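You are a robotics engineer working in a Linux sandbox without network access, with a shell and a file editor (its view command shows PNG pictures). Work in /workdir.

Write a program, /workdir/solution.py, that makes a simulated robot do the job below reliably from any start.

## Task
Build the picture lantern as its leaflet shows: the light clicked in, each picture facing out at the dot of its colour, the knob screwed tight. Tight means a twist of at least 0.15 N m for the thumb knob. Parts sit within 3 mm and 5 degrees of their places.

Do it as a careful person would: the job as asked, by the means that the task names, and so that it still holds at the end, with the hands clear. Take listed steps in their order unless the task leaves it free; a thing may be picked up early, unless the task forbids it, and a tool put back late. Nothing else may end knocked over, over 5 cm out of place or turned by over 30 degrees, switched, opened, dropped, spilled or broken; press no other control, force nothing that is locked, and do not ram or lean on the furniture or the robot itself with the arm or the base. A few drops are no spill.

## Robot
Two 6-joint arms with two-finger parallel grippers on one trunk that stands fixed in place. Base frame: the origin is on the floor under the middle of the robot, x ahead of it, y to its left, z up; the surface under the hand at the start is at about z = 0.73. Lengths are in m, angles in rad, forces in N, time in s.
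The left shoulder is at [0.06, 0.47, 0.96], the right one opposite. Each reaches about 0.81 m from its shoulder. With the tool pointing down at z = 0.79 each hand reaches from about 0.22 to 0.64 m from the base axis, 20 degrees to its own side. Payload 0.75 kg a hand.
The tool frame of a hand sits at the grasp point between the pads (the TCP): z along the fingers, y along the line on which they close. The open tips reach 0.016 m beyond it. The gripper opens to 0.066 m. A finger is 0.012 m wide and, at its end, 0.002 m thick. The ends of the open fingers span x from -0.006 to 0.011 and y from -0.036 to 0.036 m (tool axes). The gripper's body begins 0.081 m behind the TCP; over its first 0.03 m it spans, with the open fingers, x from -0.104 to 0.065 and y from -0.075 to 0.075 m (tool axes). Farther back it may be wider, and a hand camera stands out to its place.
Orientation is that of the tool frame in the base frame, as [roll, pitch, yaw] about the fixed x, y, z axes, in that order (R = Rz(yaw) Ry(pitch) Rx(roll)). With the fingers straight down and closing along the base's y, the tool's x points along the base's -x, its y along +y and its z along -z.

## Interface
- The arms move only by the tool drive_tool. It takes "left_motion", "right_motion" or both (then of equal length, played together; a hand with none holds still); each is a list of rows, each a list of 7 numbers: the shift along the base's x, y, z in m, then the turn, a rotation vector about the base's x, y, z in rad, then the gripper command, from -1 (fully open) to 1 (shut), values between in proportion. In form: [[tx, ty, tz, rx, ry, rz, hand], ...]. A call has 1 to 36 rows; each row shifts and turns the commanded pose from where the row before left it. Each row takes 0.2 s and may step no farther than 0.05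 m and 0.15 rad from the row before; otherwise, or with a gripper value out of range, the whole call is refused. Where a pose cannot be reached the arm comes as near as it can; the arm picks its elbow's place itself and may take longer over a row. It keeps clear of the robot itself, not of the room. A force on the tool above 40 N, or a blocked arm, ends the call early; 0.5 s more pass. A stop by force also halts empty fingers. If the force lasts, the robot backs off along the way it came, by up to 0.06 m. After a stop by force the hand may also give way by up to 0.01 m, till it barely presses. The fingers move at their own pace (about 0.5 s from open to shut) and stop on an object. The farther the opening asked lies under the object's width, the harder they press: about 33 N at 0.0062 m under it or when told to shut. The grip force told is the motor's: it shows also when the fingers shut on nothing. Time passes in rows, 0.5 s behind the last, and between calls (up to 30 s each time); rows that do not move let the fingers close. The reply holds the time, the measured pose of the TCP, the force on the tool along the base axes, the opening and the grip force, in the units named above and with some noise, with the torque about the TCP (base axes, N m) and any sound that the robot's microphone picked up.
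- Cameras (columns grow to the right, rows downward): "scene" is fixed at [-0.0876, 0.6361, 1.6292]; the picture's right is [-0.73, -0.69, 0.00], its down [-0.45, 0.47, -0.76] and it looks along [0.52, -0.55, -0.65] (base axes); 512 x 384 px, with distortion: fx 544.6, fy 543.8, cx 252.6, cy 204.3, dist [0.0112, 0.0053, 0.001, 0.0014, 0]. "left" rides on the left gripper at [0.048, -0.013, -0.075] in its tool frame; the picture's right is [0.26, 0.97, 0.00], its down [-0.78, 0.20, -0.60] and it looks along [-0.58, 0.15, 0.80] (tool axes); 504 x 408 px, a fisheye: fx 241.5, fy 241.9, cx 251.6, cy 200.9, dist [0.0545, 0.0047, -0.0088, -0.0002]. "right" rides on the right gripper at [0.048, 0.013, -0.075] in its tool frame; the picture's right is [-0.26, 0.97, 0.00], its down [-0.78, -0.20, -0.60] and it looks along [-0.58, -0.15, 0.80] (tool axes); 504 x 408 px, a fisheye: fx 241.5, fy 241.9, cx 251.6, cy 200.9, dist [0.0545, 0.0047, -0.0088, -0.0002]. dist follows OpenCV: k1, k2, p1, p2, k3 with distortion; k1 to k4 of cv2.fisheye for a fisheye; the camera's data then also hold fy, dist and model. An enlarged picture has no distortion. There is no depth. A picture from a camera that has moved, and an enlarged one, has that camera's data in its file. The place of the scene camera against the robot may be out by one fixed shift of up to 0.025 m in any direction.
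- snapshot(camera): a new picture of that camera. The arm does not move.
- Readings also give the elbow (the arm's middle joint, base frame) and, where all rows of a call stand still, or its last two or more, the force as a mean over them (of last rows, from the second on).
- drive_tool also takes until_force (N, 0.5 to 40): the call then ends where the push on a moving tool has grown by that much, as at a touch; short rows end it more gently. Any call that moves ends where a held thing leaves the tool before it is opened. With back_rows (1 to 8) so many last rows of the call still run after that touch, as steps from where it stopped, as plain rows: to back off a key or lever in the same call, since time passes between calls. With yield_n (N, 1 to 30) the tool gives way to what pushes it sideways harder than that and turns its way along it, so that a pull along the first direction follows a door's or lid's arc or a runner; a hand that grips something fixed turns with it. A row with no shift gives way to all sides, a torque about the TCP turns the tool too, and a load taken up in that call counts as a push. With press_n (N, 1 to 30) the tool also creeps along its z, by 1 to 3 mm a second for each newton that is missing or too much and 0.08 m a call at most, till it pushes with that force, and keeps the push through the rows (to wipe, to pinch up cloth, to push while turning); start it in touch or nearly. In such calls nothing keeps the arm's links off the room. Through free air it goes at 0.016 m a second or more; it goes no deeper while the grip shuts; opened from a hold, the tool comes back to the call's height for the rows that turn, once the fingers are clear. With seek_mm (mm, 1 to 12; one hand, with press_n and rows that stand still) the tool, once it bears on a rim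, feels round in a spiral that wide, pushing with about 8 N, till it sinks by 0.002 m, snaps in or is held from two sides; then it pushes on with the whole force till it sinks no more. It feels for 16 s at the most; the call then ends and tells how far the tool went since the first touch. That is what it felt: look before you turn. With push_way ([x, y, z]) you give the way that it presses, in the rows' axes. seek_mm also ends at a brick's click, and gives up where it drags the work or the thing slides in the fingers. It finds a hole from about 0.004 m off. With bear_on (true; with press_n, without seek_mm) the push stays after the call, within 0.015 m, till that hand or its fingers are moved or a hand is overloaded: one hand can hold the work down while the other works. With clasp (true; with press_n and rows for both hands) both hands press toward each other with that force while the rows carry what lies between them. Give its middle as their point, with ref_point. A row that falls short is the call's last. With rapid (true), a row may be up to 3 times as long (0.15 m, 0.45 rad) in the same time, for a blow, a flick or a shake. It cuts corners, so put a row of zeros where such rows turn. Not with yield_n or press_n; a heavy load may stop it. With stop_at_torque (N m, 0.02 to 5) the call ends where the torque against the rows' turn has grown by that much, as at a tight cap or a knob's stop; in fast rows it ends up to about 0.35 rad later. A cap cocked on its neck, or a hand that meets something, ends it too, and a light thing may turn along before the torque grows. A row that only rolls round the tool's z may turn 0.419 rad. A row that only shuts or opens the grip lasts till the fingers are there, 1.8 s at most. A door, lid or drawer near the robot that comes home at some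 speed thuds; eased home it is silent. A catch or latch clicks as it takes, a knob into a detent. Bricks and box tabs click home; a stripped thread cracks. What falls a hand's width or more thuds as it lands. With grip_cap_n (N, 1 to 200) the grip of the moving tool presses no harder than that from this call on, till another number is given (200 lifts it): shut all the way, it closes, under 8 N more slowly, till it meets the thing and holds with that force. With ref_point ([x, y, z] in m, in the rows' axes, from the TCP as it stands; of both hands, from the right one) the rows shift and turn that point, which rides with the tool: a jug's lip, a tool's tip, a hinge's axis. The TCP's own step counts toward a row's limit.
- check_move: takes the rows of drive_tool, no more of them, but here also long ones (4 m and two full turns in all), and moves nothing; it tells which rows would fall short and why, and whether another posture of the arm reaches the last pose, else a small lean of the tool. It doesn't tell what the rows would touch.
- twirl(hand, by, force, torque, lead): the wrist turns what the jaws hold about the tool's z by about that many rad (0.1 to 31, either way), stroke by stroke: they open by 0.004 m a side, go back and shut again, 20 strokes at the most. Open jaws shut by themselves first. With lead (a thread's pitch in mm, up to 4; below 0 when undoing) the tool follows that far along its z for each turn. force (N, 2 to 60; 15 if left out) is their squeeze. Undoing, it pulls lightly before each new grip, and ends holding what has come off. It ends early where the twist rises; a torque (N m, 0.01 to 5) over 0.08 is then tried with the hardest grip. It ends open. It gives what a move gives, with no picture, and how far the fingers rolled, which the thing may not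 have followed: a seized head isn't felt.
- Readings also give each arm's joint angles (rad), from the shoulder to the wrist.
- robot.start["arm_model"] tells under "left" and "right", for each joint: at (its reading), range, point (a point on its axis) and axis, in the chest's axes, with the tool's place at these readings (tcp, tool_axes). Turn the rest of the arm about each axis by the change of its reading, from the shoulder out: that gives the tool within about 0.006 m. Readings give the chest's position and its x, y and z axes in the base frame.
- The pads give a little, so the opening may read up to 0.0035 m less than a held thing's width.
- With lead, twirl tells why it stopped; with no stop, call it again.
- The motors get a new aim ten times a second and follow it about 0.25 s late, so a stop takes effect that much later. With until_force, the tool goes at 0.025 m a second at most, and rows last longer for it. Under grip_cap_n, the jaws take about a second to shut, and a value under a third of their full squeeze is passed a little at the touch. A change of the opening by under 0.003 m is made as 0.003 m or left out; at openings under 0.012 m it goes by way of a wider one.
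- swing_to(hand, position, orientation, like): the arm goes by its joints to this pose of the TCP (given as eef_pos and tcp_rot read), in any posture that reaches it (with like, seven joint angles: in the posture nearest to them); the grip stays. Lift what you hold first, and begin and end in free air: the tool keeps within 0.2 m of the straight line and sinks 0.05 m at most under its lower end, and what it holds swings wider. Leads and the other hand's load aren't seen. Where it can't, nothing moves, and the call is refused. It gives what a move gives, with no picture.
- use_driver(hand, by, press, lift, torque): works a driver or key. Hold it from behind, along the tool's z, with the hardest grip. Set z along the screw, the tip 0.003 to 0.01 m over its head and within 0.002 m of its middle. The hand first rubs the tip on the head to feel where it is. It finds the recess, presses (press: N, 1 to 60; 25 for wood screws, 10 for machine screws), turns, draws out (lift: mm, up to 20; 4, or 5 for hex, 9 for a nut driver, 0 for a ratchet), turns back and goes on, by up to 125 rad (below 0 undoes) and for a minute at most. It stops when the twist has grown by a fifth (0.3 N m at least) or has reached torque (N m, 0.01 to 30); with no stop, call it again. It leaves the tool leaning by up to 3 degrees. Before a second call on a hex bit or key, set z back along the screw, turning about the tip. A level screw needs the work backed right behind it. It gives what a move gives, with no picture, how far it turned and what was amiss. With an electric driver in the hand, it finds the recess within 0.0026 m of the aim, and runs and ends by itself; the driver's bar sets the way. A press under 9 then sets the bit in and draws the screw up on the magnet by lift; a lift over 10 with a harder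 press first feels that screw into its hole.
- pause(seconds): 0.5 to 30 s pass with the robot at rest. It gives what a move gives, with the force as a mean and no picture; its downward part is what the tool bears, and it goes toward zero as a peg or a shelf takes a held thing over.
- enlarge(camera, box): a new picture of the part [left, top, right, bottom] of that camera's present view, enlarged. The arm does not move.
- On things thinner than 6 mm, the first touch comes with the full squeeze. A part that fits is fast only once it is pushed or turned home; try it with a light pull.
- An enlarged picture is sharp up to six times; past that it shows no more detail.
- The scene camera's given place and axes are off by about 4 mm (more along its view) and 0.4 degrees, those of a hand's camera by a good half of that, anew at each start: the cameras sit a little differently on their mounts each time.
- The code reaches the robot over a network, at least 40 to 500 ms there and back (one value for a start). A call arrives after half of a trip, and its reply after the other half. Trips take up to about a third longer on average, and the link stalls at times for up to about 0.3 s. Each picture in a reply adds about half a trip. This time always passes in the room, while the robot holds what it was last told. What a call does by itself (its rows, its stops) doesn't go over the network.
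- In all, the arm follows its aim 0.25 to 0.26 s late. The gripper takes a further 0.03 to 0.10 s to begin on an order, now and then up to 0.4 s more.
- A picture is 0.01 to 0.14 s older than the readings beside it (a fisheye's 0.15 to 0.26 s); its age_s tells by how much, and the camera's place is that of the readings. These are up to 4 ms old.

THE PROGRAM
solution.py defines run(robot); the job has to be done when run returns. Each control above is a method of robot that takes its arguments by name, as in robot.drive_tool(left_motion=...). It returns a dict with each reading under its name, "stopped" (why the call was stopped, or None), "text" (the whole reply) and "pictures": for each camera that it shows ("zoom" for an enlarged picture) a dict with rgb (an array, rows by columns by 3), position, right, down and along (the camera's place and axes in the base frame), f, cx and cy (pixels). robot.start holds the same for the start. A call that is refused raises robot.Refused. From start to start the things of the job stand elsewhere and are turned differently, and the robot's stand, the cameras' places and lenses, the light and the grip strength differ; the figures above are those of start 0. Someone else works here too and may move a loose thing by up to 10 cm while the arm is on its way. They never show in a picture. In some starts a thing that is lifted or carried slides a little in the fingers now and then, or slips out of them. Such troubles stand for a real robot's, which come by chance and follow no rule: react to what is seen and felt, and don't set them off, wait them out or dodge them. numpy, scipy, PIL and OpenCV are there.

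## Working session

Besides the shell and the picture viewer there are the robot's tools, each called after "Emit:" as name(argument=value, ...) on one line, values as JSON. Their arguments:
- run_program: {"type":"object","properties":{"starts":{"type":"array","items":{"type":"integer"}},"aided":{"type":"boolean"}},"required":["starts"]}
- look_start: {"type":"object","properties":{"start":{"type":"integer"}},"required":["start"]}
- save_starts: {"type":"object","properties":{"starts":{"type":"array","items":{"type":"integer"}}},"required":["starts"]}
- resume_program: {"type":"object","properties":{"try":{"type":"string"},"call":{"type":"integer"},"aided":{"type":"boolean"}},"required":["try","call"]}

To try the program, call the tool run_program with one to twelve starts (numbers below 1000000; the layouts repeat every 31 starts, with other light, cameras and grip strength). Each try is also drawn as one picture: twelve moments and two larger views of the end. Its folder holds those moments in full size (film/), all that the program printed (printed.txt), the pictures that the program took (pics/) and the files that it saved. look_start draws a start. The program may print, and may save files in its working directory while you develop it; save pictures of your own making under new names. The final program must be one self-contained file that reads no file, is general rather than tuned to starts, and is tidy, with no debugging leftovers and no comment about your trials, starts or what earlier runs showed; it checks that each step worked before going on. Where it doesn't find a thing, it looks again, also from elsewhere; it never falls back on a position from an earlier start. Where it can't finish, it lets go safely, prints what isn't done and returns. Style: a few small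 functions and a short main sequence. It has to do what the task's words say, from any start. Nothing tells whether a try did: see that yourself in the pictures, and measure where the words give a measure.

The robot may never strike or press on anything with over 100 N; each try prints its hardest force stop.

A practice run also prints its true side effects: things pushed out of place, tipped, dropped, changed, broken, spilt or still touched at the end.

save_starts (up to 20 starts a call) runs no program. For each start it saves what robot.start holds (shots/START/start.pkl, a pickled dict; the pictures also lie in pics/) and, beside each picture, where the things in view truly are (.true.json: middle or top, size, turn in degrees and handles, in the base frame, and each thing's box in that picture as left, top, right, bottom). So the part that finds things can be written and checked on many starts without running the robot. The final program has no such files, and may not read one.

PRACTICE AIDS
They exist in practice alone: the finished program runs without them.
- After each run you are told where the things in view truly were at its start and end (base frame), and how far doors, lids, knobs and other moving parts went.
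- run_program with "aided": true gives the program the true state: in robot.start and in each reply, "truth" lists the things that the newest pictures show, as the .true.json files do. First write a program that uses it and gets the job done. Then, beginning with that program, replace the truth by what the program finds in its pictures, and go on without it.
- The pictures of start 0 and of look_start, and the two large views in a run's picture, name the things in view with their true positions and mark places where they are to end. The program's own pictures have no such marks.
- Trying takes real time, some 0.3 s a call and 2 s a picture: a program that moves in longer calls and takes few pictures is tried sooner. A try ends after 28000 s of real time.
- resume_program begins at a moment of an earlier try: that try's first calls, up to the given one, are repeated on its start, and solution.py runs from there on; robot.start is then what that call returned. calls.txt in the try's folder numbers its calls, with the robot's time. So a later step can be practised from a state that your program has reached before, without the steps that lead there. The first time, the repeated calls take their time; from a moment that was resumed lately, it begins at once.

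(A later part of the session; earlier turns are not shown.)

```bash
cd /workdir; ls; wc -l src/*.py dev/*.py tools/*.py; ls runs
```

```text
dev
pics
runs
shots
solution.py
src
start0
tmp
tools
   65 src/a_geom.py
   68 src/b_shape.py
   58 src/b_shape2.py
  112 src/c_view.py
  134 src/d_arm.py
   35 dev/collect.py
   73 dev/k0.py
    6 tools/build.py
   51 tools/meas.py
   11 tools/mont.py
    7 tools/t1.py
   11 tools/t2.py
  631 total
001_start0
003_start0
004_start0
005_start0
005_start1
005_start2
005_start3
006_start1
007_start0
007_start1
007_start2
```

```bash
cd /workdir; cat src/a_geom.py src/b_shape.py src/b_shape2.py
```

```text
"""Builds the picture lantern with two arms, guided by shape fits in the hand cameras."""
import itertools

import cv2
import numpy as np
from scipy.spatial import ConvexHull
from scipy.spatial.transform import Rotation

# ---------------------------------------------------------------- geometry

MM, DEG = 0.001, np.pi / 180
X, Y, Z = np.eye(3)
inv, norm = np.linalg.inv, np.linalg.norm


def rot(vector):
    return Rotation.from_rotvec(np.array(vector, float)).as_matrix()


def rotvec(R):
    return Rotation.from_matrix(R).as_rotvec()


def pose(position=(0, 0, 0), R=np.eye(3)):
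    T = np.eye(4)
    T[:3, :3], T[:3, 3] = R, position
    return T


def turned(vector):
    return pose(R=rot(vector))


def carry(T, points):
    return np.asarray(points, float) @ T[:3, :3].T + T[:3, 3]


def between(A, B):
    """Shift and turn, in base axes, that lead from pose A to pose B."""
    return np.r_[B[:3, 3] - A[:3, 3], rotvec(B[:3, :3] @ A[:3, :3].T)]


def nudged(T, step):
    return pose(T[:3, 3] + step[:3], rot(step[3:]) @ T[:3, :3])


def raised(T, height):
    return pose(T[:3, 3] + height * Z, T[:3, :3])


def unit(v):
    return v / np.maximum(norm(v, axis=-1, keepdims=True), 1e-12)


def bearing(v):
    return np.arctan2(v[1], v[0])


def wrapped(angle):
    return (angle + np.pi) % (2 * np.pi) - np.pi


def tilt(T):
    return np.arccos(np.clip(T[2, 2], -1, 1))


# ---------------------------------------------------------------- shapes (given in mm)

def square(half, z, at=(0, 0)):
    a, b = np.broadcast_to(half, 2)
    return np.array([[at[0] + i * a, at[1] + j * b, z] for i, j in ((1, 1), (-1, 1), (-1, -1), (1, -1))])


def circle(radius, z, at=(0, 0), sides=24):
    a = np.arange(sides) * 2 * np.pi / sides
    return np.c_[at[0] + radius * np.cos(a), at[1] + radius * np.sin(a), np.full(sides, z)]


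class Shape:
    """Convex solids that hide things, and points along edges with the two faces that meet there."""

    def __init__(self, spacing=3.0):
        self.spacing, self.solids, self.corners = spacing * MM, [], np.zeros((0, 3))
        self.edges = np.zeros((0, 13))

    def line(self, a, b, face1, face2, sharp=True):
        count = max(1, round(norm(b - a) / self.spacing))
        points = a + np.outer((np.arange(count) + 0.5) / count, b - a)
        rest = np.tile(np.r_[unit(b - a), face1, face2, sharp], (count, 1))
        self.edges = np.r_[self.edges, np.c_[points, rest]]

    def mark(self, ring, face=Z):
        """An outline drawn on a face, or the rim of a hole."""
        for a, b in zip(ring * MM, np.roll(ring, -1, 0) * MM):
            self.line(a, b, face, face)
        return self

    def solid(self, *rings, crease=25 * DEG):
        corners = np.concatenate(rings) * MM
        hull = ConvexHull(corners)
        self.solids.append(np.unique(hull.equations.round(6), axis=0))
        self.corners = np.r_[self.corners, corners]
        for i, j in zip(*np.nonzero(hull.neighbors > np.arange(len(hull.neighbors))[:, None])):
            face1, face2 = hull.equations[[i, hull.neighbors[i, j]], :3]
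            if face1 @ face2 < 0.99999:
                self.line(*corners[np.delete(hull.simplices[i], j)], face1, face2, face1 @ face2 < np.cos(crease))
        return self

    def add(self, other, T=np.eye(4)):
        directions = (other.edges[:, 3:12].reshape(-1, 3) @ T[:3, :3].T).reshape(-1, 9)
        self.edges = np.r_[self.edges, np.c_[carry(T, other.edges[:, :3]), directions, other.edges[:, 12]]]
        self.solids += [planes @ inv(T) for planes in other.solids]
        self.corners = np.r_[self.corners, carry(T, other.corners)]
        return self

    def hides(self, eye, points, margin=-0.15 * MM):
        """Which points lie behind or inside a solid, seen from the eye."""
        hidden = np.zeros(len(points), bool)
        for planes in self.solids:
            start = points @ planes[:, :3].T + planes[:, 3] - margin
            slope = (eye - points) @ planes[:, :3].T + 1e-12
            cut = -start / slope
            hidden |= np.where(slope < 0, cut, 0).max(1).clip(0) < np.where(slope > 0, cut, 1).min(1).clip(None, 1)
        return hidden

    def seen(self, eye):
        """Points and directions of the edges that show from the eye."""
        sight = unit(eye - self.edges[:, :3])
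        a, b = (sight * self.edges[:, 6:9]).sum(1), (sight * self.edges[:, 9:12]).sum(1)
        edges = self.edges[np.where(self.edges[:, 12] > 0, np.maximum(a, b) > 0.03, a * b < 0)]
        edges = edges[~self.hides(eye, edges[:, :3])]
        return edges[:, :3], edges[:, 3:6]


def lathe(*profile, crease=25 * DEG, spacing=1.5):
    """A convex turned solid from (radius, height) pairs."""
    return Shape(spacing).solid(*(circle(*ring) for ring in profile), crease=crease)


def base_shape():
    shape = Shape().solid(square(75, 0), square(75, 26)).mark(circle(22.4, 26))
    for socket, dot in zip(square(46, 0), circle(63, 0, sides=4)):
        shape.mark(square(6.3, 26, socket)).mark(circle(8.5, 26, dot, 12))
    return shape


def post_shape():
    shape = Shape().solid(square(6, 0), square(6, 12)).solid(square(5, 12), square(5, 101))
    for corner in square(5.45, 0):
        shape.solid(square(3.55, 12, corner), square(3.55, 96, corner), square(2.05, 101, corner), crease=8 * DEG)
    return shape.solid(*(circle(r, z, sides=12) for r, z in ((3, 101), (3, 105), (1.6, 108.7))), crease=35 * DEG)


def plate_shape():
    shape = Shape().solid(square(57, 0), square(57, 7)).solid(square(12, 7), square(12, 19), square(10, 22))
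    for hole in square(46, 0):
        shape.mark(circle(3.7, 7, hole, 12))
    return shape.add(lathe((3.9, 22), (3.9, 48.8), (3, 50)))


def roof_shape():
    shape = Shape().solid(square(60, 0), square(60, 3), square(16, 22), crease=8 * DEG)
    return shape.solid(square(16, 22), square(16, 34)).mark(circle(4.7, 34, sides=12))


def finger_shape(opening):
    shape = Shape(8)
    for side in (1, -1):
        shape.solid(*(square((wide, thick / 2), z, (at, side * (opening / MM + thick) / 2))
                      for z, at, wide, thick in ((16, 2.5, 8.5, 2.5), (-42, 0, 29, 20), (-81, 0, 22, 20))))
    return shape


def hand_shape(opening):
    """Fingers, rail, wrist, camera and bracket, in the tool frame."""
    shape = finger_shape(opening)
    shape.solid(square((24, 75), -81), square((24, 75), -112)).solid(square((32, 35), -112), square((32, 35), -215))
    shape.solid(square((22, 26), -62, (45, 0)), square((22, 26), -105, (45, 0)))
    return shape.solid(square((22, 28), -98, (-85, 0)), square((50, 28), -160, (-75, 0)))


SHAPES = {
    "base": base_shape(), "post": post_shape(), "plate": plate_shape(), "roof": roof_shape(),
    "light": lathe((22, 0), (22, 24)).add(lathe((16, 24), (16, 31), (14.5, 33), crease=60 * DEG)),
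    "globe": lathe((19.5, 0), (19.5, 32.5), (16, 40), (7, 43), crease=60 * DEG).mark(circle(16.6, 0), -Z),
    "knob": lathe((13.8, 0), (13.8, 13), (10.6, 17), (5.5, 19), crease=60 * DEG).mark(circle(4, 0, sides=12), -Z),
    "panel": Shape().solid(square((1.5, 40.5), 0), square((1.5, 40.5), 88)),
    "rack": Shape(5).solid(square((110, 125), 0), square((110, 125), 17)),
    "tray": Shape(5).solid(square((110, 145), 0), square((110, 145), 17)),
}
```

```bash
cd /workdir; cat src/c_view.py src/d_arm.py dev/collect.py tools/meas.py tools/build.py
```

```text
# ---------------------------------------------------------------- pictures and shape fitting

class View:
    """A picture with its camera's pose and lens."""

    def __init__(self, picture):
        self.rgb = np.asarray(picture["rgb"], np.float32)
        axes = np.c_[picture["right"], picture["down"], picture["along"]]
        self.pose = pose(picture["position"], Rotation.from_matrix(axes).as_matrix())
        self.focal = np.array([picture["f"], picture.get("fy", picture["f"])])
        self.centre = np.array([picture["cx"], picture["cy"]])
        self.dist = np.array(picture.get("dist", np.zeros(4)))
        self.fisheye = picture.get("model") == "fisheye"
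        self.size = np.array(self.rgb.shape[1::-1])
        self.smooth = cv2.GaussianBlur(self.rgb, (0, 0), 0.7)

    def project(self, points):
        local = (points - self.pose[:3, 3]) @ self.pose[:3, :3]
        flat, k = local[..., :2], self.dist
        if self.fisheye:
            radius = norm(flat, axis=-1, keepdims=True) + 1e-12
            angle = np.arctan2(radius, local[..., 2:]).clip(0, 1.5)
            flat = flat / radius * angle * np.polyval([*k[::-1], 1], angle ** 2)
        else:
            flat = flat / np.maximum(local[..., 2:], 1e-3)
            flat = flat * np.polyval([k[1], k[0], 1], (flat ** 2).sum(-1, keepdims=True).clip(0, 2))
        return flat * self.focal + self.centre

    def inside(self, pixels, border=3):
        return ((pixels > border) & (pixels < self.size - 1 - border)).all(-1)

    def sample(self, pixels, image=None):
        image = self.smooth if image is None else image
        return cv2.remap(image, pixels.astype(np.float32), None, cv2.INTER_LINEAR, borderMode=cv2.BORDER_REPLICATE)


def find_edges(view, points, directions, reach):
    """Across each model edge: its normal and the places and strengths of the three clearest steps."""
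    pixels = view.project(points)
    along = unit(view.project(points + 0.2 * MM * directions) - pixels)
    across = along[:, ::-1] * [1, -1]
    steps = np.arange(-reach - 1.5, reach + 2, 0.5)
    line = pixels[:, None] + steps[None, :, None] * across[:, None]
    profile = np.sqrt(sum(view.sample(line + k * along[:, None]) for k in (-2, -1, 0, 1, 2)) / 5 + 8)
    slope = norm(profile[:, 2:] - profile[:, :-2], axis=2)
    left, middle, right = slope[:, :-2], slope[:, 1:-1], slope[:, 2:]
    peaks = np.where((middle > left) & (middle >= right), middle, 0)
    places = steps[2:-2] + 0.25 * (right - left) / np.maximum(2 * middle - left - right, 1e-6)
    best = np.argsort(-peaks, axis=1)[:, :3]
    places = np.take_along_axis(places, best, 1) + (pixels * across).sum(1, keepdims=True)
    return across, places, np.take_along_axis(peaks, best, 1)


def fit(views, shape, T, spread=(0.02, 0.1), reaches=(12, 6, 3, 2)):
    prior, stiffness = T, 1 / np.repeat(spread, 3) if len(spread) == 2 else 1 / np.array(spread)
    for reach in reaches:
        found = []
        for view in views:
            points, directions = shape.seen(carry(inv(T), view.pose[:3, 3]))
            keep = view.inside(view.project(carry(T, points)))
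            points, directions = points[keep], directions[keep]
            found.append((view, points, *find_edges(view, carry(T, points), directions @ T[:3, :3].T, reach)))
        for scale in reach * np.array([1, 0.7, 0.5, 0.4]):
            A, b = [np.diag(stiffness)], [stiffness * between(T, prior)]
            for view, points, across, places, strengths in found:
                world = carry(T, points)
                pixels = view.project(world)
                gaps = places - (pixels * across).sum(1, keepdims=True)
                weights = (strengths / (strengths + 0.3)) ** 2 / (1 + (gaps / scale) ** 2) ** 2
                pick = np.arange(len(gaps)), weights.argmax(1)
                shift = np.stack([((view.project(world + 1e-5 * e) - pixels) * across).sum(1) for e in (X, Y, Z)], 1) / 1e-5
                root = np.sqrt(weights[pick]) / max(scale, 1.0) / 2
                A.append(np.c_[shift, np.cross(world - T[:3, 3], shift)] * root[:, None])
                b.append(gaps[pick] * root)
            T = nudged(T, np.linalg.lstsq(np.concatenate(A), np.concatenate(b), rcond=None)[0])
    return T, np.mean((np.abs(gaps[pick]) < 1) & (strengths[pick] > 0.08)), np.sqrt(np.average(gaps[pick]**2, weights=weights[pick]))


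def edge_field(view, scale):
    """Per pixel of the shrunk picture: the doubled direction of its edge, longer where it is clear."""
    image = np.sqrt(cv2.GaussianBlur(view.rgb, (0, 0), 0.5 / scale) + 8)
    image = cv2.warpAffine(image, np.eye(2, 3) * scale, tuple((view.size * scale).astype(int).tolist()))
    gx, gy = cv2.Sobel(image, -1, 1, 0) / 8, cv2.Sobel(image, -1, 0, 1) / 8
    xx, yy, xy = (gx * gx).sum(2), (gy * gy).sum(2), (gx * gy).sum(2)
    field = np.dstack([xx - yy, 2 * xy]) / (xx + yy + 0.06)[..., None]
    return cv2.GaussianBlur(field, (0, 0), 0.8)


def search(view, shape, guesses, span, keep=4):
    """The best places for the shape, shifting each guess across the line of sight."""
    eye, found = view.pose[:3, 3], []
    axes = np.linalg.svd([guesses[0][:3, 3] - eye])[2][1:]
    per_metre = norm(view.project(guesses[0][:3, 3] + 1e-4 * axes) - view.project(guesses[0][:3, 3]), axis=1).mean() / 1e-4
    step = max(span / 12, 1.5 / per_metre)
    scale = 1.5 / (step * per_metre)
    field = edge_field(view, scale)
    grid = np.array(list(itertools.product(np.arange(-span, span + step / 2, step), repeat=2)))
    for T in guesses:
        points, directions = shape.seen(carry(inv(T), eye))
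        stride = max(1, len(points) // 250)
        points, directions = carry(T, points[::stride]), directions[::stride] @ T[:3, :3].T
        pixels = view.project(points)
        a, b = unit(view.project(points + 1e-4 * directions) - pixels).T
        slopes = np.stack([view.project(points + 1e-4 * axis) - pixels for axis in axes]) / 1e-4
        places = ((pixels + np.tensordot(grid, slopes, 1)) * scale).astype(np.float32)
        scores = (cv2.remap(field, places, None, cv2.INTER_LINEAR) * np.c_[b * b - a * a, -2 * a * b]).sum(2).mean(1)
        for _ in range(2):
            best = scores.argmax()
            found.append((scores[best], pose(T[:3, 3] + grid[best] @ axes, T[:3, :3])))
            scores[norm(grid - grid[best], axis=1) < 3 * step] = -1
    return [T for _, T in sorted(found, key=lambda f: -f[0])[:keep]], 1 / scale

# ---------------------------------------------------------------- arms

UPPER, BEND, FORE, TOOL = 0.3059, 0.1974, 0.300, 0.1997
LOWEST = np.array([-2.9, -1.7, 0.45, -1.9, 0.25, -2.92])
HIGHEST = np.array([2.9, 1.16, 2.9, 1.9, 2.1, 2.92])
DEAD_BAND = np.array([4.5, 13, 9, 3, 3, 3.5]) * 1e-3


def pointing(heading, lean=0.0):
    """Tool axes: fingers down, tipped by lean toward the heading, camera behind."""
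    return rot(heading * Z) @ rot((np.pi - lean) * Y)


def spin(axis, angle):
    angle = np.asarray(angle)
    return Rotation.from_rotvec(angle.reshape(-1, 1) * axis).as_matrix().reshape(*angle.shape, 3, 3)


class Arm:
    """Kinematics, calibration and friction-aware motion of one arm."""

    def __init__(self, robot, name):
        self.robot, self.name, start = robot, name, robot.start
        self.shoulder = np.add(start["arm_model"][name]["point"][1], start["chest position"])
        self.errors, self.grip, self.held, self.hold = np.zeros(10), -1.0, None, np.eye(4)
        self.note(start)
        self.lens = View(start["pictures"][name])
        self.mount = inv(self.read) @ self.lens.pose
        self.aim, self.droop, self.way = self.read, np.zeros(6), np.zeros(6)

    def forward(self, q):
        pitch = q[1] + q[2]
        wrist = UPPER * spin(Y, q[1] + BEND)[:, 2] + FORE * spin(Y, pitch)[:, 2]
        R = spin(Z, q[0]) @ Rotation.from_euler("YZY", [pitch, q[3], q[4]]).as_matrix() @ spin(Z, q[5])
        return pose(self.shoulder + spin(Z, q[0]) @ wrist + TOOL * R[:, 2], R)

    def inverse(self, T):
        """Joint angles for one or many poses; a pose too far away gives the stretched arm."""
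        wrist = T[..., :3, 3] - TOOL * T[..., :3, 2] - self.shoulder
        reach = norm(wrist, axis=-1)
        elbow = np.arccos(np.clip((reach ** 2 - UPPER ** 2 - FORE ** 2) / (2 * UPPER * FORE), -1, 1))
        upper = np.arccos(wrist[..., 2] / reach) - np.arctan2(FORE * np.sin(elbow), UPPER + FORE * np.cos(elbow))
        waist = np.arctan2(wrist[..., 1], wrist[..., 0])
        M = spin(Y, -upper - elbow) @ spin(Z, -waist) @ T[..., :3, :3]
        return np.stack([waist, upper - BEND, elbow + BEND, np.arctan2(M[..., 1, 2], M[..., 0, 2]),
                         np.arccos(M[..., 2, 2].clip(-1, 1)), np.arctan2(M[..., 2, 1], -M[..., 2, 0])], -1)

    def ease(self, T):
        """How far the joints stay from their limits at these poses; below zero they are out of reach."""
        q = self.inverse(np.asarray(T))
        return np.minimum(q - LOWEST, HIGHEST - q).min(-1)

    def correction(self, q, errors):
        """From the pose that is read to the true one: joint offsets and sag under the arm's weight."""
        T = self.forward(q)
        levers = [(self.forward(q + 1e-4 * e)[2, 3] - T[2, 3]) / 1e-4 for e in np.eye(6)[1:5]]
        levers[2:] = np.tanh(np.array(levers[2:]) / 0.06)
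        return self.forward(q + errors[:6] + np.r_[0, errors[6:] * levers, 0]) @ inv(T)

    def note(self, reply):
        self.reply, self.width = reply, reply[self.name + "_width"]
        self.angles = np.delete(reply[self.name + "_joint angles"], 2) * ([-1, 1, 1, -1, 1, -1] if self.name == "left" else 1)
        self.read = pose(reply[self.name + "_eef_pos"], Rotation.from_euler("xyz", reply[self.name + "_tcp_rot"]).as_matrix())
        self.pose = self.correction(self.angles, self.errors) @ self.read
        self.q = self.inverse(self.pose)

    def send(self, aims, **options):
        rows = []
        for aim in aims:
            step = between(self.aim, aim)
            count = int(max(norm(step[:3]) / 0.048, norm(step[3:]) / 0.145)) + 1
            rows += [[*(step / count).tolist(), float(self.grip)]] * count
            self.aim = aim
        for first in range(0, len(rows), 36):
            self.note(self.robot.drive_tool(**{self.name + "_motion": rows[first:first + 36]}, **options))
            if self.reply["stopped"] or options:
                self.aim, self.way = self.forward(self.q - self.droop), np.zeros(6)
                return

    def follow(self, path, learn=1.0, rest=1):
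        """Drive through these joint angles, leading each joint by its friction."""
        aims, anchor = [], self.q
        for q in path:
            moves = np.abs(q - anchor) > 0.002
            self.way, anchor = np.where(moves, np.sign(q - anchor), self.way), np.where(moves, q, anchor)
            aims.append(self.forward(q - self.droop + DEAD_BAND * self.way))
        self.send(aims + aims[-1:] * rest)
        self.droop += learn * (self.q - path[-1]).clip(-0.06, 0.06)

    def slide(self, goal, pace=0.012, **options):
        """Move the tool along a straight line."""
        step = between(self.pose, goal)
        count = int(max(norm(step[:3]), norm(step[3:]) * 0.15) / pace) + 1
        self.follow([self.inverse(nudged(self.pose, step * (i + 1) / count)) for i in range(count)], **options)

    def sweep(self, goals, pace=0.035):
        """Joint angles on the way through these poses, each joint turning evenly."""
        path = [self.q]
        for goal in goals:
            first, last = path[-1], self.inverse(goal)
            count = int(np.max(np.abs(last - first) * [0.55, 0.55, 0.45, 0.3, 0.3, 0.27]) / pace) + 1
            path += [first + (last - first) * (i + 1) / count for i in range(count)]
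        return path[1:]

    def set_opening(self, opening, **options):
        self.grip = np.clip(1 - opening / 0.033, -1, 1)
        self.send([self.aim] * 3, **options)

    def picture(self, points=None):
        """What the hand camera sees, enlarged on these points if they are given."""
        self.lens.pose, box = self.pose @ self.mount, None
        if points is not None:
            pixels = self.lens.project(points).clip(0, self.lens.size)
            half = max(np.ptp(pixels, axis=0).max() / 2 + 8, 45)
            middle = ((pixels.min(0) + pixels.max(0)) / 2).clip(half, self.lens.size - half)
            box = np.r_[middle - half, middle + half].astype(int).tolist() if half < 135 else None
        if box is None:
            view = View(self.robot.snapshot(camera=self.name)["pictures"][self.name])
        else:
            view = View(self.robot.enlarge(camera=self.name, box=box)["pictures"]["zoom"])
        view.read, view.angles = view.pose, self.angles
        view.pose = self.correction(self.angles, self.errors) @ view.read
        self.pose = view.pose @ inv(self.mount)
        self.q = self.inverse(self.pose)
        view.blockers = [(finger_shape(self.width), self.pose)]
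        return view

    def facing(self, target, distance, heading, lean):
        """The tool pose from which the camera has the target above the fingertips."""
        R = pointing(heading, lean)
        sight = R @ unit(np.array([-0.24, -4 * self.mount[1, 3], 1]))
        return pose(target - distance * sight - R @ self.mount[:3, 3], R)

import pickle
def keep(tag,v,a):
    d={k:x for k,x in v.__dict__.items() if k not in('smooth','blockers')}; d['rgb']=v.rgb.astype(np.uint8)
    d.update(tool=a.pose,width=a.width,arm=a.name,mount=a.mount)
    pickle.dump(d,open(tag+'.pkl','wb')); cv2.imwrite(tag+'.png',d['rgb'][...,::-1])
def run(robot):
    log=open('log.txt','w')
    R,L=Arm(robot,'right'),Arm(robot,'left')
    T={t['name']:t for t in robot.start['truth']}
    pickle.dump((T,{k:v for k,v in robot.start.items()}),open('truth.pkl','wb'))
    def go(a,P):
        if a.ease(P)<0: print('skip',P[:3,3],file=log); return False
        a.follow(a.sweep([P])); print(a.name,(between(P,a.pose)*1e3).round(1),(a.droop*1e3).round(),file=log,flush=True); return True
    park={a:pose([0.3,a.shoulder[1]*.9,1.02],pointing(0)) for a in (R,L)}
    go(L,park[L])
    c=np.array([*T['lantern base']['centre'][:2],0.756])
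    for a,s in ((R,-1),(L,1)):
        for i,(x,y,hd,ln) in enumerate([(0.33,0.12,0,0.0),(0.5,0.08,0,0.2),(0.52,0.32,0,0.15)]):
            if go(a,pose([x,s*y,1.0],pointing(hd,ln))): keep(f'{a.name}_s{i}',a.picture(),a)
        h0=bearing(c-a.shoulder)
        for i,(d,hd,ln,roll) in enumerate([(0.3,0,0.45,0),(0.3,0.8,0.45,0),(0.3,-0.8,0.45,0),(0.24,0,0.75,0),(0.33,0,0.55,1.4),(0.33,0,0.55,-1.4),(0.36,0,0.25,0),(0.3,0.5,0.7,0),(0.3,-0.5,0.7,0)]):
            P=a.facing(c,d,h0+hd,ln)
            ax=unit(c-(P@a.mount)[:3,3]); P=pose(c)@turned(ax*roll)@pose(-c)@P
            if go(a,P): keep(f'{a.name}_c{i}',a.picture(c+circle(125,0)*MM),a)
        if a is R:
            for n,k in (('thumb knob','knob'),('light globe','globe'),('light module','light'),('lantern roof','roof'),('ceiling plate','plate')):
                if n not in T: continue
                p=np.array(T[n]['centre']); h=bearing(p-a.shoulder)
                for i,(d,hd,ln) in enumerate([(0.2,0.5,0.35),(0.2,-0.5,0.5)] if k in('knob','globe') else [(0.24,0,0.45)]):
                    if go(a,a.facing(p,d,h+hd,ln)): keep(f'{k}{i}',a.picture(p+circle(100 if k in('roof','plate') else 42,0)*MM),a)
        go(a,park[a])
    go(R,pose([0.36,-0.06,0.95],pointing(0))); go(L,L.facing(np.array([0.36,-0.06,1.02]),0.33,-np.pi/2,1.15))
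    keep('g0',L.picture(carry(R.pose,hand_shape(0.066).corners)),L); pickle.dump(R.pose,open('g0r.pkl','wb'))
    go(R,pose([0.36,-0.06,0.95],pointing(np.pi/2)))
    keep('g1',L.picture(carry(R.pose,hand_shape(0.066).corners)),L); pickle.dump(R.pose,open('g1r.pkl','wb'))
import sys; sys.path.insert(0,'/workdir/src')
import glob
for _f in sorted(glob.glob('/workdir/src/*.py')): exec(compile(open(_f).read(),_f,'exec'))
import pickle
def load(f):
    d=pickle.load(open(f,'rb')); return d
def K(p): return np.array([[p['f'],0,p['cx']],[0,p.get('fy',p['f']),p['cy']],[0,0,1]])
def camT(p): return pose(p['position'],Rotation.from_matrix(np.c_[p['right'],p['down'],p['along']]).as_matrix())
def draw(view,items,sc=2):
    im=cv2.resize(view.rgb[...,::-1].astype(np.uint8),None,fx=sc,fy=sc,interpolation=cv2.INTER_CUBIC)
    for sh,T,col in items:
        p,_=sh.seen(carry(inv(T),view.pose[:3,3]))
        for u in view.project(carry(T,p)):
            if np.all(np.abs(u)<5000): cv2.circle(im,tuple(np.round((u+.5)*sc-.5).astype(int)),1,col,-1)
    return im
def rectify(view,T,z,half,res):
    g=np.arange(-half,half+1e-9,res)
    P=np.stack([*np.meshgrid(g,-g),np.full((len(g),len(g)),z)],-1)*MM
    return view.sample(view.project(carry(T,P)),view.rgb)[...,::-1].astype(np.uint8)
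def mont(ims,cols,f):
    h=max(i.shape[0] for i in ims); w=max(i.shape[1] for i in ims)
    M=np.zeros((h*((len(ims)+cols-1)//cols),w*cols,3),np.uint8)
    for k,i in enumerate(ims): M[h*(k//cols):h*(k//cols)+i.shape[0],w*(k%cols):w*(k%cols)+i.shape[1]]=i
    cv2.imwrite(f,M)
def pnp(v,P,U):
    Km=np.array([[v.focal[0],0,v.centre[0]],[0,v.focal[1],v.centre[1]],[0,0,1]])
    ok,r,t=cv2.solvePnP(np.array(P,float)*MM,np.array(U,float),Km,None,flags=cv2.SOLVEPNP_SQPNP)
    return v.pose@pose(t[:,0],rot(r[:,0]))
np.set_printoptions(precision=2,suppress=True,linewidth=160)
def V(n,run='004_start0'): return View(load(f'/workdir/runs/{run}/{n}.pkl')['pic'])
def escore(views,Ts,sh):
    tot=[]
    for v,T in zip(views,Ts):
        P,D=sh.seen(carry(inv(T),v.pose[:3,3])); k=v.inside(v.project(carry(T,P))); P,D=P[k],D[k]
        ac,pl,st=find_edges(v,carry(T,P),D@T[:3,:3].T,6)
        g=pl-(v.project(carry(T,P))*ac).sum(1,keepdims=True)
        tot.append(((st/(st+0.1))**2*(1/(1+(g/1.0)**2)+0.5/(1+(g/3)**2))).max(1))
    return np.concatenate(tot).mean()
def parfit(views,Ts,make,par,steps=(0.6,0.3,0.15,0.08,0.05),free=None,spread=(0.02,0.1)):
    par=dict(par)
    for st in steps:
        sh=make(**par); Ts=[fit([v],sh,T,spread=spread,reaches=(4,2,2))[0] for v,T in zip(views,Ts)]
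        for k in free or par:
            c=[par[k]+st*i for i in (-3,-2,-1,0,1,2,3)]
            s=[]
            for x in c:
                try: s.append(escore(views,Ts,make(**{**par,k:x})))
                except Exception: s.append(-1)
            par[k]=c[int(np.argmax(s))]
    print({k:round(x,2) for k,x in par.items()},max(s))
    return par,Ts
"""build.py [dev files...] : concatenates src/*.py (+ dev files) into solution.py"""
import sys,glob
s=''.join(open(f).read() for f in sorted(glob.glob('/workdir/src/*.py')))
for f in sys.argv[1:]: s+='\n\n'+open(f).read()
open('/workdir/solution.py','w').write(s.rstrip('\n')+'\n')
compile(s,'solution.py','exec')
```

Emit:
run_program(starts=[0,4,8,14,17,5], aided=true)

```text
start 0: the program ran to its end; ended at 143 s after 56 calls; force stops 0; side effects: none; picture: runs/008_start0/film.png
truly, at the start (base frame, m): lantern base middle [0.574, -0.013, 0.743], turned 24.0 degrees; corner post middle [0.54, 0.325, 0.79], turned -90.0 degrees; corner post middle [0.54, 0.265, 0.79], turned -90.0 degrees; corner post middle [0.54, 0.205, 0.79], turned -90.0 degrees; corner post middle [0.54, 0.145, 0.79], turned -90.0 degrees; blue picture panel middle [0.683, 0.295, 0.779], turned -90.0 degrees; orange picture panel middle [0.61, 0.295, 0.779], turned -90.0 degrees; green picture panel middle [0.61, 0.175, 0.779], turned -90.0 degrees; purple picture panel middle [0.683, 0.175, 0.779], turned -90.0 degrees; light globe middle [0.467, -0.161, 0.751], turned 161.0 degrees; ceiling plate middle [0.65, -0.22, 0.772], turned -90.0 degrees; lantern roof middle [0.683, -0.416, 0.764], turned 143.0 degrees; light module middle [0.54, -0.385, 0.752], turned 180.0 degrees; thumb knob middle [0.48, -0.259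, 0.739], turned -82.0 degrees
truly, at the end (base frame, m): lantern base middle [0.574, -0.013, 0.743], turned 24.0 degrees; corner post middle [0.54, 0.325, 0.79], turned -90.0 degrees; corner post middle [0.54, 0.265, 0.79], turned -90.0 degrees; corner post middle [0.54, 0.205, 0.79], turned -90.0 degrees; corner post middle [0.54, 0.145, 0.79], turned -90.0 degrees; blue picture panel middle [0.683, 0.295, 0.779], turned -90.0 degrees; orange picture panel middle [0.61, 0.295, 0.779], turned -90.0 degrees; green picture panel middle [0.61, 0.175, 0.779], turned -90.0 degrees; purple picture panel middle [0.683, 0.175, 0.779], turned -90.0 degrees; light globe middle [0.467, -0.161, 0.751], turned 161.0 degrees; ceiling plate middle [0.65, -0.22, 0.772], turned -90.0 degrees; lantern roof middle [0.683, -0.416, 0.764], turned 143.0 degrees; light module middle [0.54, -0.385, 0.752], turned 180.0 degrees; thumb knob middle [0.48, -0.259, 0.739], turned -82.0 degrees; lantern roof board middle [0.61, -0.295, 0.738], turned -90.0 degrees; lantern wall board middle [0.61, 0.235, 0.738], turned -90.0 degrees

start 4: the program ran to its end; ended at 152 s after 63 calls; force stops 0; side effects: none; picture: runs/008_start4/film.png
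truly, at the start (base frame, m): lantern base middle [0.52, 0.032, 0.743], turned 4.0 degrees; corner post middle [0.484, 0.367, 0.79], turned -88.0 degrees; corner post middle [0.486, 0.307, 0.79], turned -88.0 degrees; corner post middle [0.489, 0.247, 0.79], turned -88.0 degrees; corner post middle [0.491, 0.187, 0.79], turned -88.0 degrees; blue picture panel middle [0.628, 0.342, 0.779], turned -88.0 degrees; orange picture panel middle [0.555, 0.34, 0.779], turned -88.0 degrees; green picture panel middle [0.56, 0.22, 0.779], turned -88.0 degrees; purple picture panel middle [0.632, 0.223, 0.779], turned -88.0 degrees; light globe middle [0.32, -0.051, 0.75], turned 73.0 degrees; ceiling plate middle [0.594, -0.161, 0.772], turned -89.0 degrees; lantern roof middle [0.646, -0.368, 0.764], turned -104.0 degrees; light module middle [0.449, -0.414, 0.747], turned 171.0 degrees; thumb knob middle [0.494, -0.181, 0.756], turned -123.0 degrees; lantern roof board middle [0.556, -0.237, 0.738], turned -89.0 degrees
truly, at the end (base frame, m): lantern base middle [0.52, 0.032, 0.743], turned 4.0 degrees; corner post middle [0.484, 0.367, 0.79], turned -88.0 degrees; corner post middle [0.486, 0.307, 0.79], turned -88.0 degrees; corner post middle [0.489, 0.247, 0.79], turned -88.0 degrees; corner post middle [0.491, 0.187, 0.79], turned -88.0 degrees; blue picture panel middle [0.628, 0.342, 0.779], turned -88.0 degrees; orange picture panel middle [0.555, 0.34, 0.779], turned -88.0 degrees; green picture panel middle [0.56, 0.22, 0.779], turned -88.0 degrees; purple picture panel middle [0.632, 0.223, 0.779], turned -88.0 degrees; light globe middle [0.32, -0.051, 0.75], turned 73.0 degrees; ceiling plate middle [0.594, -0.161, 0.772], turned -89.0 degrees; lantern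 roof middle [0.646, -0.368, 0.764], turned -104.0 degrees; light module middle [0.449, -0.414, 0.747], turned 171.0 degrees; thumb knob middle [0.494, -0.181, 0.756], turned -123.0 degrees; lantern roof board middle [0.556, -0.237, 0.738], turned -89.0 degrees; lantern wall board middle [0.558, 0.28, 0.738], turned -88.0 degrees

start 8: the program ran to its end; ended at 115 s after 56 calls; force stops 0; side effects: none; picture: runs/008_start8/film.png
truly, at the start (base frame, m): lantern base middle [0.534, 0.051, 0.743], turned -19.0 degrees; corner post middle [0.49, 0.375, 0.79], turned -90.0 degrees; corner post middle [0.49, 0.315, 0.79], turned -90.0 degrees; corner post middle [0.49, 0.255, 0.79], turned -90.0 degrees; corner post middle [0.49, 0.195, 0.79], turned -90.0 degrees; blue picture panel middle [0.633, 0.345, 0.779], turned -90.0 degrees; orange picture panel middle [0.56, 0.345, 0.779], turned -90.0 degrees; green picture panel middle [0.56, 0.225, 0.779], turned -90.0 degrees; purple picture panel middle [0.633, 0.225, 0.779], turned -90.0 degrees; light globe middle [0.415, -0.083, 0.751], turned 59.0 degrees; ceiling plate middle [0.561, -0.196, 0.772], turned 87.0 degrees; lantern roof middle [0.662, -0.401, 0.762], turned -30.0 degrees; light module middle [0.49, -0.335, 0.752], turned 180.0 degrees; thumb knob middle [0.434, -0.174, 0.746], turned 79.0 degrees; lantern wall board middle [0.56, 0.285, 0.738], turned -90.0 degrees; lantern roof board middle [0.56, -0.245, 0.738], turned -90.0 degrees
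truly, at the end (base frame, m): lantern base middle [0.534, 0.051, 0.743], turned -19.0 degrees; corner post middle [0.49, 0.375, 0.79], turned -90.0 degrees; corner post middle [0.49, 0.315, 0.79], turned -90.0 degrees; corner post middle [0.49, 0.255, 0.79], turned -90.0 degrees; corner post middle [0.49, 0.195, 0.79], turned -90.0 degrees; blue picture panel middle [0.633, 0.345, 0.779], turned -90.0 degrees; orange picture panel middle [0.56, 0.345, 0.779], turned -90.0 degrees; green picture panel middle [0.56, 0.225, 0.779], turned -90.0 degrees; purple picture panel middle [0.633, 0.225, 0.779], turned -90.0 degrees; light globe middle [0.415, -0.083, 0.751], turned 59.0 degrees; ceiling plate middle [0.561, -0.196, 0.772], turned 87.0 degrees; lantern roof middle [0.662, -0.401, 0.762], turned -30.0 degrees; light module middle [0.49, -0.335, 0.752], turned 180.0 degrees; thumb knob middle [0.434, -0.174, 0.746], turned 79.0 degrees; lantern roof board middle [0.56, -0.245, 0.738], turned -90.0 degrees; lantern wall board middle [0.56, 0.285, 0.738], turned -90.0 degrees

start 14: the program ran to its end; ended at 114 s after 58 calls; force stops 0; side effects: none; picture: runs/008_start14/film.png
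truly, at the start (base frame, m): lantern base middle [0.598, 0.037, 0.743], turned 159.0 degrees; corner post middle [0.49, 0.375, 0.79], turned -90.0 degrees; corner post middle [0.49, 0.315, 0.79], turned -90.0 degrees; corner post middle [0.49, 0.255, 0.79], turned -90.0 degrees; corner post middle [0.49, 0.195, 0.79], turned -90.0 degrees; blue picture panel middle [0.633, 0.345, 0.779], turned -90.0 degrees; orange picture panel middle [0.56, 0.345, 0.779], turned -90.0 degrees; green picture panel middle [0.56, 0.225, 0.779], turned -90.0 degrees; purple picture panel middle [0.633, 0.225, 0.779], turned -90.0 degrees; light globe middle [0.439, -0.037, 0.751], turned -116.0 degrees; ceiling plate middle [0.626, -0.167, 0.772], turned -6.0 degrees; lantern roof middle [0.638, -0.376, 0.764], turned 8.0 degrees; light module middle [0.511, -0.415, 0.747], turned 82.0 degrees; thumb knob middle [0.41, -0.119, 0.739], turned -89.0 degrees; lantern wall board middle [0.56, 0.285, 0.738], turned -90.0 degrees; lantern roof board middle [0.561, -0.233, 0.738], turned -92.0 degrees
truly, at the end (base frame, m): lantern base middle [0.598, 0.037, 0.743], turned 159.0 degrees; corner post middle [0.49, 0.375, 0.79], turned -90.0 degrees; corner post middle [0.49, 0.315, 0.79], turned -90.0 degrees; corner post middle [0.49, 0.255, 0.79], turned -90.0 degrees; corner post middle [0.49, 0.195, 0.79], turned -90.0 degrees; blue picture panel middle [0.633, 0.345, 0.779], turned -90.0 degrees; orange picture panel middle [0.56, 0.345, 0.779], turned -90.0 degrees; green picture panel middle [0.56, 0.225, 0.779], turned -90.0 degrees; purple picture panel middle [0.633, 0.225, 0.779], turned -90.0 degrees; light globe middle [0.439, -0.037, 0.751], turned -116.0 degrees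; ceiling plate middle [0.626, -0.167, 0.772], turned -6.0 degrees; lantern roof middle [0.638, -0.376, 0.764], turned 8.0 degrees; light module middle [0.511, -0.415, 0.747], turned 82.0 degrees; thumb knob middle [0.41, -0.119, 0.739], turned -89.0 degrees; lantern roof board middle [0.561, -0.233, 0.738], turned -92.0 degrees; lantern wall board middle [0.56, 0.285, 0.738], turned -90.0 degrees

start 17: the program ran to its end; ended at 135 s after 58 calls; force stops 0; side effects: none; picture: runs/008_start17/film.png
truly, at the start (base frame, m): lantern base middle [0.607, 0.08, 0.743], turned 18.0 degrees; corner post middle [0.54, 0.425, 0.79], turned -90.0 degrees; corner post middle [0.54, 0.365, 0.79], turned -90.0 degrees; corner post middle [0.54, 0.305, 0.79], turned -90.0 degrees; corner post middle [0.54, 0.245, 0.79], turned -90.0 degrees; blue picture panel middle [0.682, 0.395, 0.779], turned -90.0 degrees; orange picture panel middle [0.61, 0.395, 0.779], turned -90.0 degrees; green picture panel middle [0.61, 0.275, 0.779], turned -90.0 degrees; purple picture panel middle [0.682, 0.275, 0.779], turned -90.0 degrees; light globe middle [0.518, -0.136, 0.768], turned 176.0 degrees; ceiling plate middle [0.684, -0.135, 0.772], turned 88.0 degrees; lantern roof middle [0.652, -0.37, 0.759], turned -113.0 degrees; light module middle [0.496, -0.361, 0.747], turned 75.0 degrees; thumb knob middle [0.484, -0.076, 0.746], turned 17.0 degrees; lantern wall board middle [0.61, 0.335, 0.738], turned -90.0 degrees; lantern roof board middle [0.61, -0.195, 0.738], turned -90.0 degrees
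truly, at the end (base frame, m): lantern base middle [0.607, 0.08, 0.743], turned 18.0 degrees; corner post middle [0.54, 0.425, 0.79], turned -90.0 degrees; corner post middle [0.54, 0.365, 0.79], turned -90.0 degrees; corner post middle [0.54, 0.305, 0.79], turned -90.0 degrees; corner post middle [0.54, 0.245, 0.79], turned -90.0 degrees; blue picture panel middle [0.682, 0.395, 0.779], turned -90.0 degrees; orange picture panel middle [0.61, 0.395, 0.779], turned -90.0 degrees; green picture panel middle [0.61, 0.275, 0.779], turned -90.0 degrees; purple picture panel middle [0.682, 0.275, 0.779], turned -90.0 degrees; light globe middle [0.518, -0.136, 0.768], turned 176.0 degrees; ceiling plate middle [0.684, -0.135, 0.772], turned 88.0 degrees; lantern roof middle [0.652, -0.37, 0.759], turned -113.0 degrees; light module middle [0.496, -0.361, 0.747], turned 75.0 degrees; thumb knob middle [0.484, -0.076, 0.746], turned 17.0 degrees; lantern roof board middle [0.61, -0.195, 0.738], turned -90.0 degrees

start 5: the program ran to its end; ended at 121 s after 57 calls; force stops 0; side effects: none; picture: runs/008_start5/film.png
truly, at the start (base frame, m): lantern base middle [0.551, 0.058, 0.743], turned 81.0 degrees; corner post middle [0.49, 0.375, 0.79], turned -90.0 degrees; corner post middle [0.49, 0.315, 0.79], turned -90.0 degrees; corner post middle [0.49, 0.255, 0.79], turned -90.0 degrees; corner post middle [0.49, 0.195, 0.79], turned -90.0 degrees; blue picture panel middle [0.633, 0.345, 0.779], turned -90.0 degrees; orange picture panel middle [0.56, 0.345, 0.779], turned -90.0 degrees; green picture panel middle [0.56, 0.225, 0.779], turned -90.0 degrees; purple picture panel middle [0.633, 0.225, 0.779], turned -90.0 degrees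; light globe middle [0.313, -0.232, 0.75], turned -69.0 degrees; ceiling plate middle [0.6, -0.17, 0.772], turned -90.0 degrees; lantern roof middle [0.605, -0.406, 0.761], turned -78.0 degrees; light module middle [0.49, -0.335, 0.752], turned 180.0 degrees; thumb knob middle [0.422, -0.117, 0.739], turned -47.0 degrees; lantern roof board middle [0.56, -0.245, 0.738], turned -90.0 degrees
truly, at the end (base frame, m): lantern base middle [0.551, 0.058, 0.743], turned 81.0 degrees; corner post middle [0.49, 0.375, 0.79], turned -90.0 degrees; corner post middle [0.49, 0.315, 0.79], turned -90.0 degrees; corner post middle [0.49, 0.255, 0.79], turned -90.0 degrees; corner post middle [0.49, 0.195, 0.79], turned -90.0 degrees; blue picture panel middle [0.633, 0.345, 0.779], turned -90.0 degrees; orange picture panel middle [0.56, 0.345, 0.779], turned -90.0 degrees; green picture panel middle [0.56, 0.225, 0.779], turned -90.0 degrees; purple picture panel middle [0.633, 0.225, 0.779], turned -90.0 degrees; light globe middle [0.313, -0.232, 0.75], turned -69.0 degrees; ceiling plate middle [0.6, -0.17, 0.772], turned -90.0 degrees; lantern roof middle [0.605, -0.406, 0.761], turned -78.0 degrees; light module middle [0.49, -0.335, 0.752], turned 180.0 degrees; thumb knob middle [0.422, -0.117, 0.739], turned -47.0 degrees; lantern roof board middle [0.56, -0.245, 0.738], turned -90.0 degrees; lantern wall board middle [0.56, 0.285, 0.738], turned -90.0 degrees
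```

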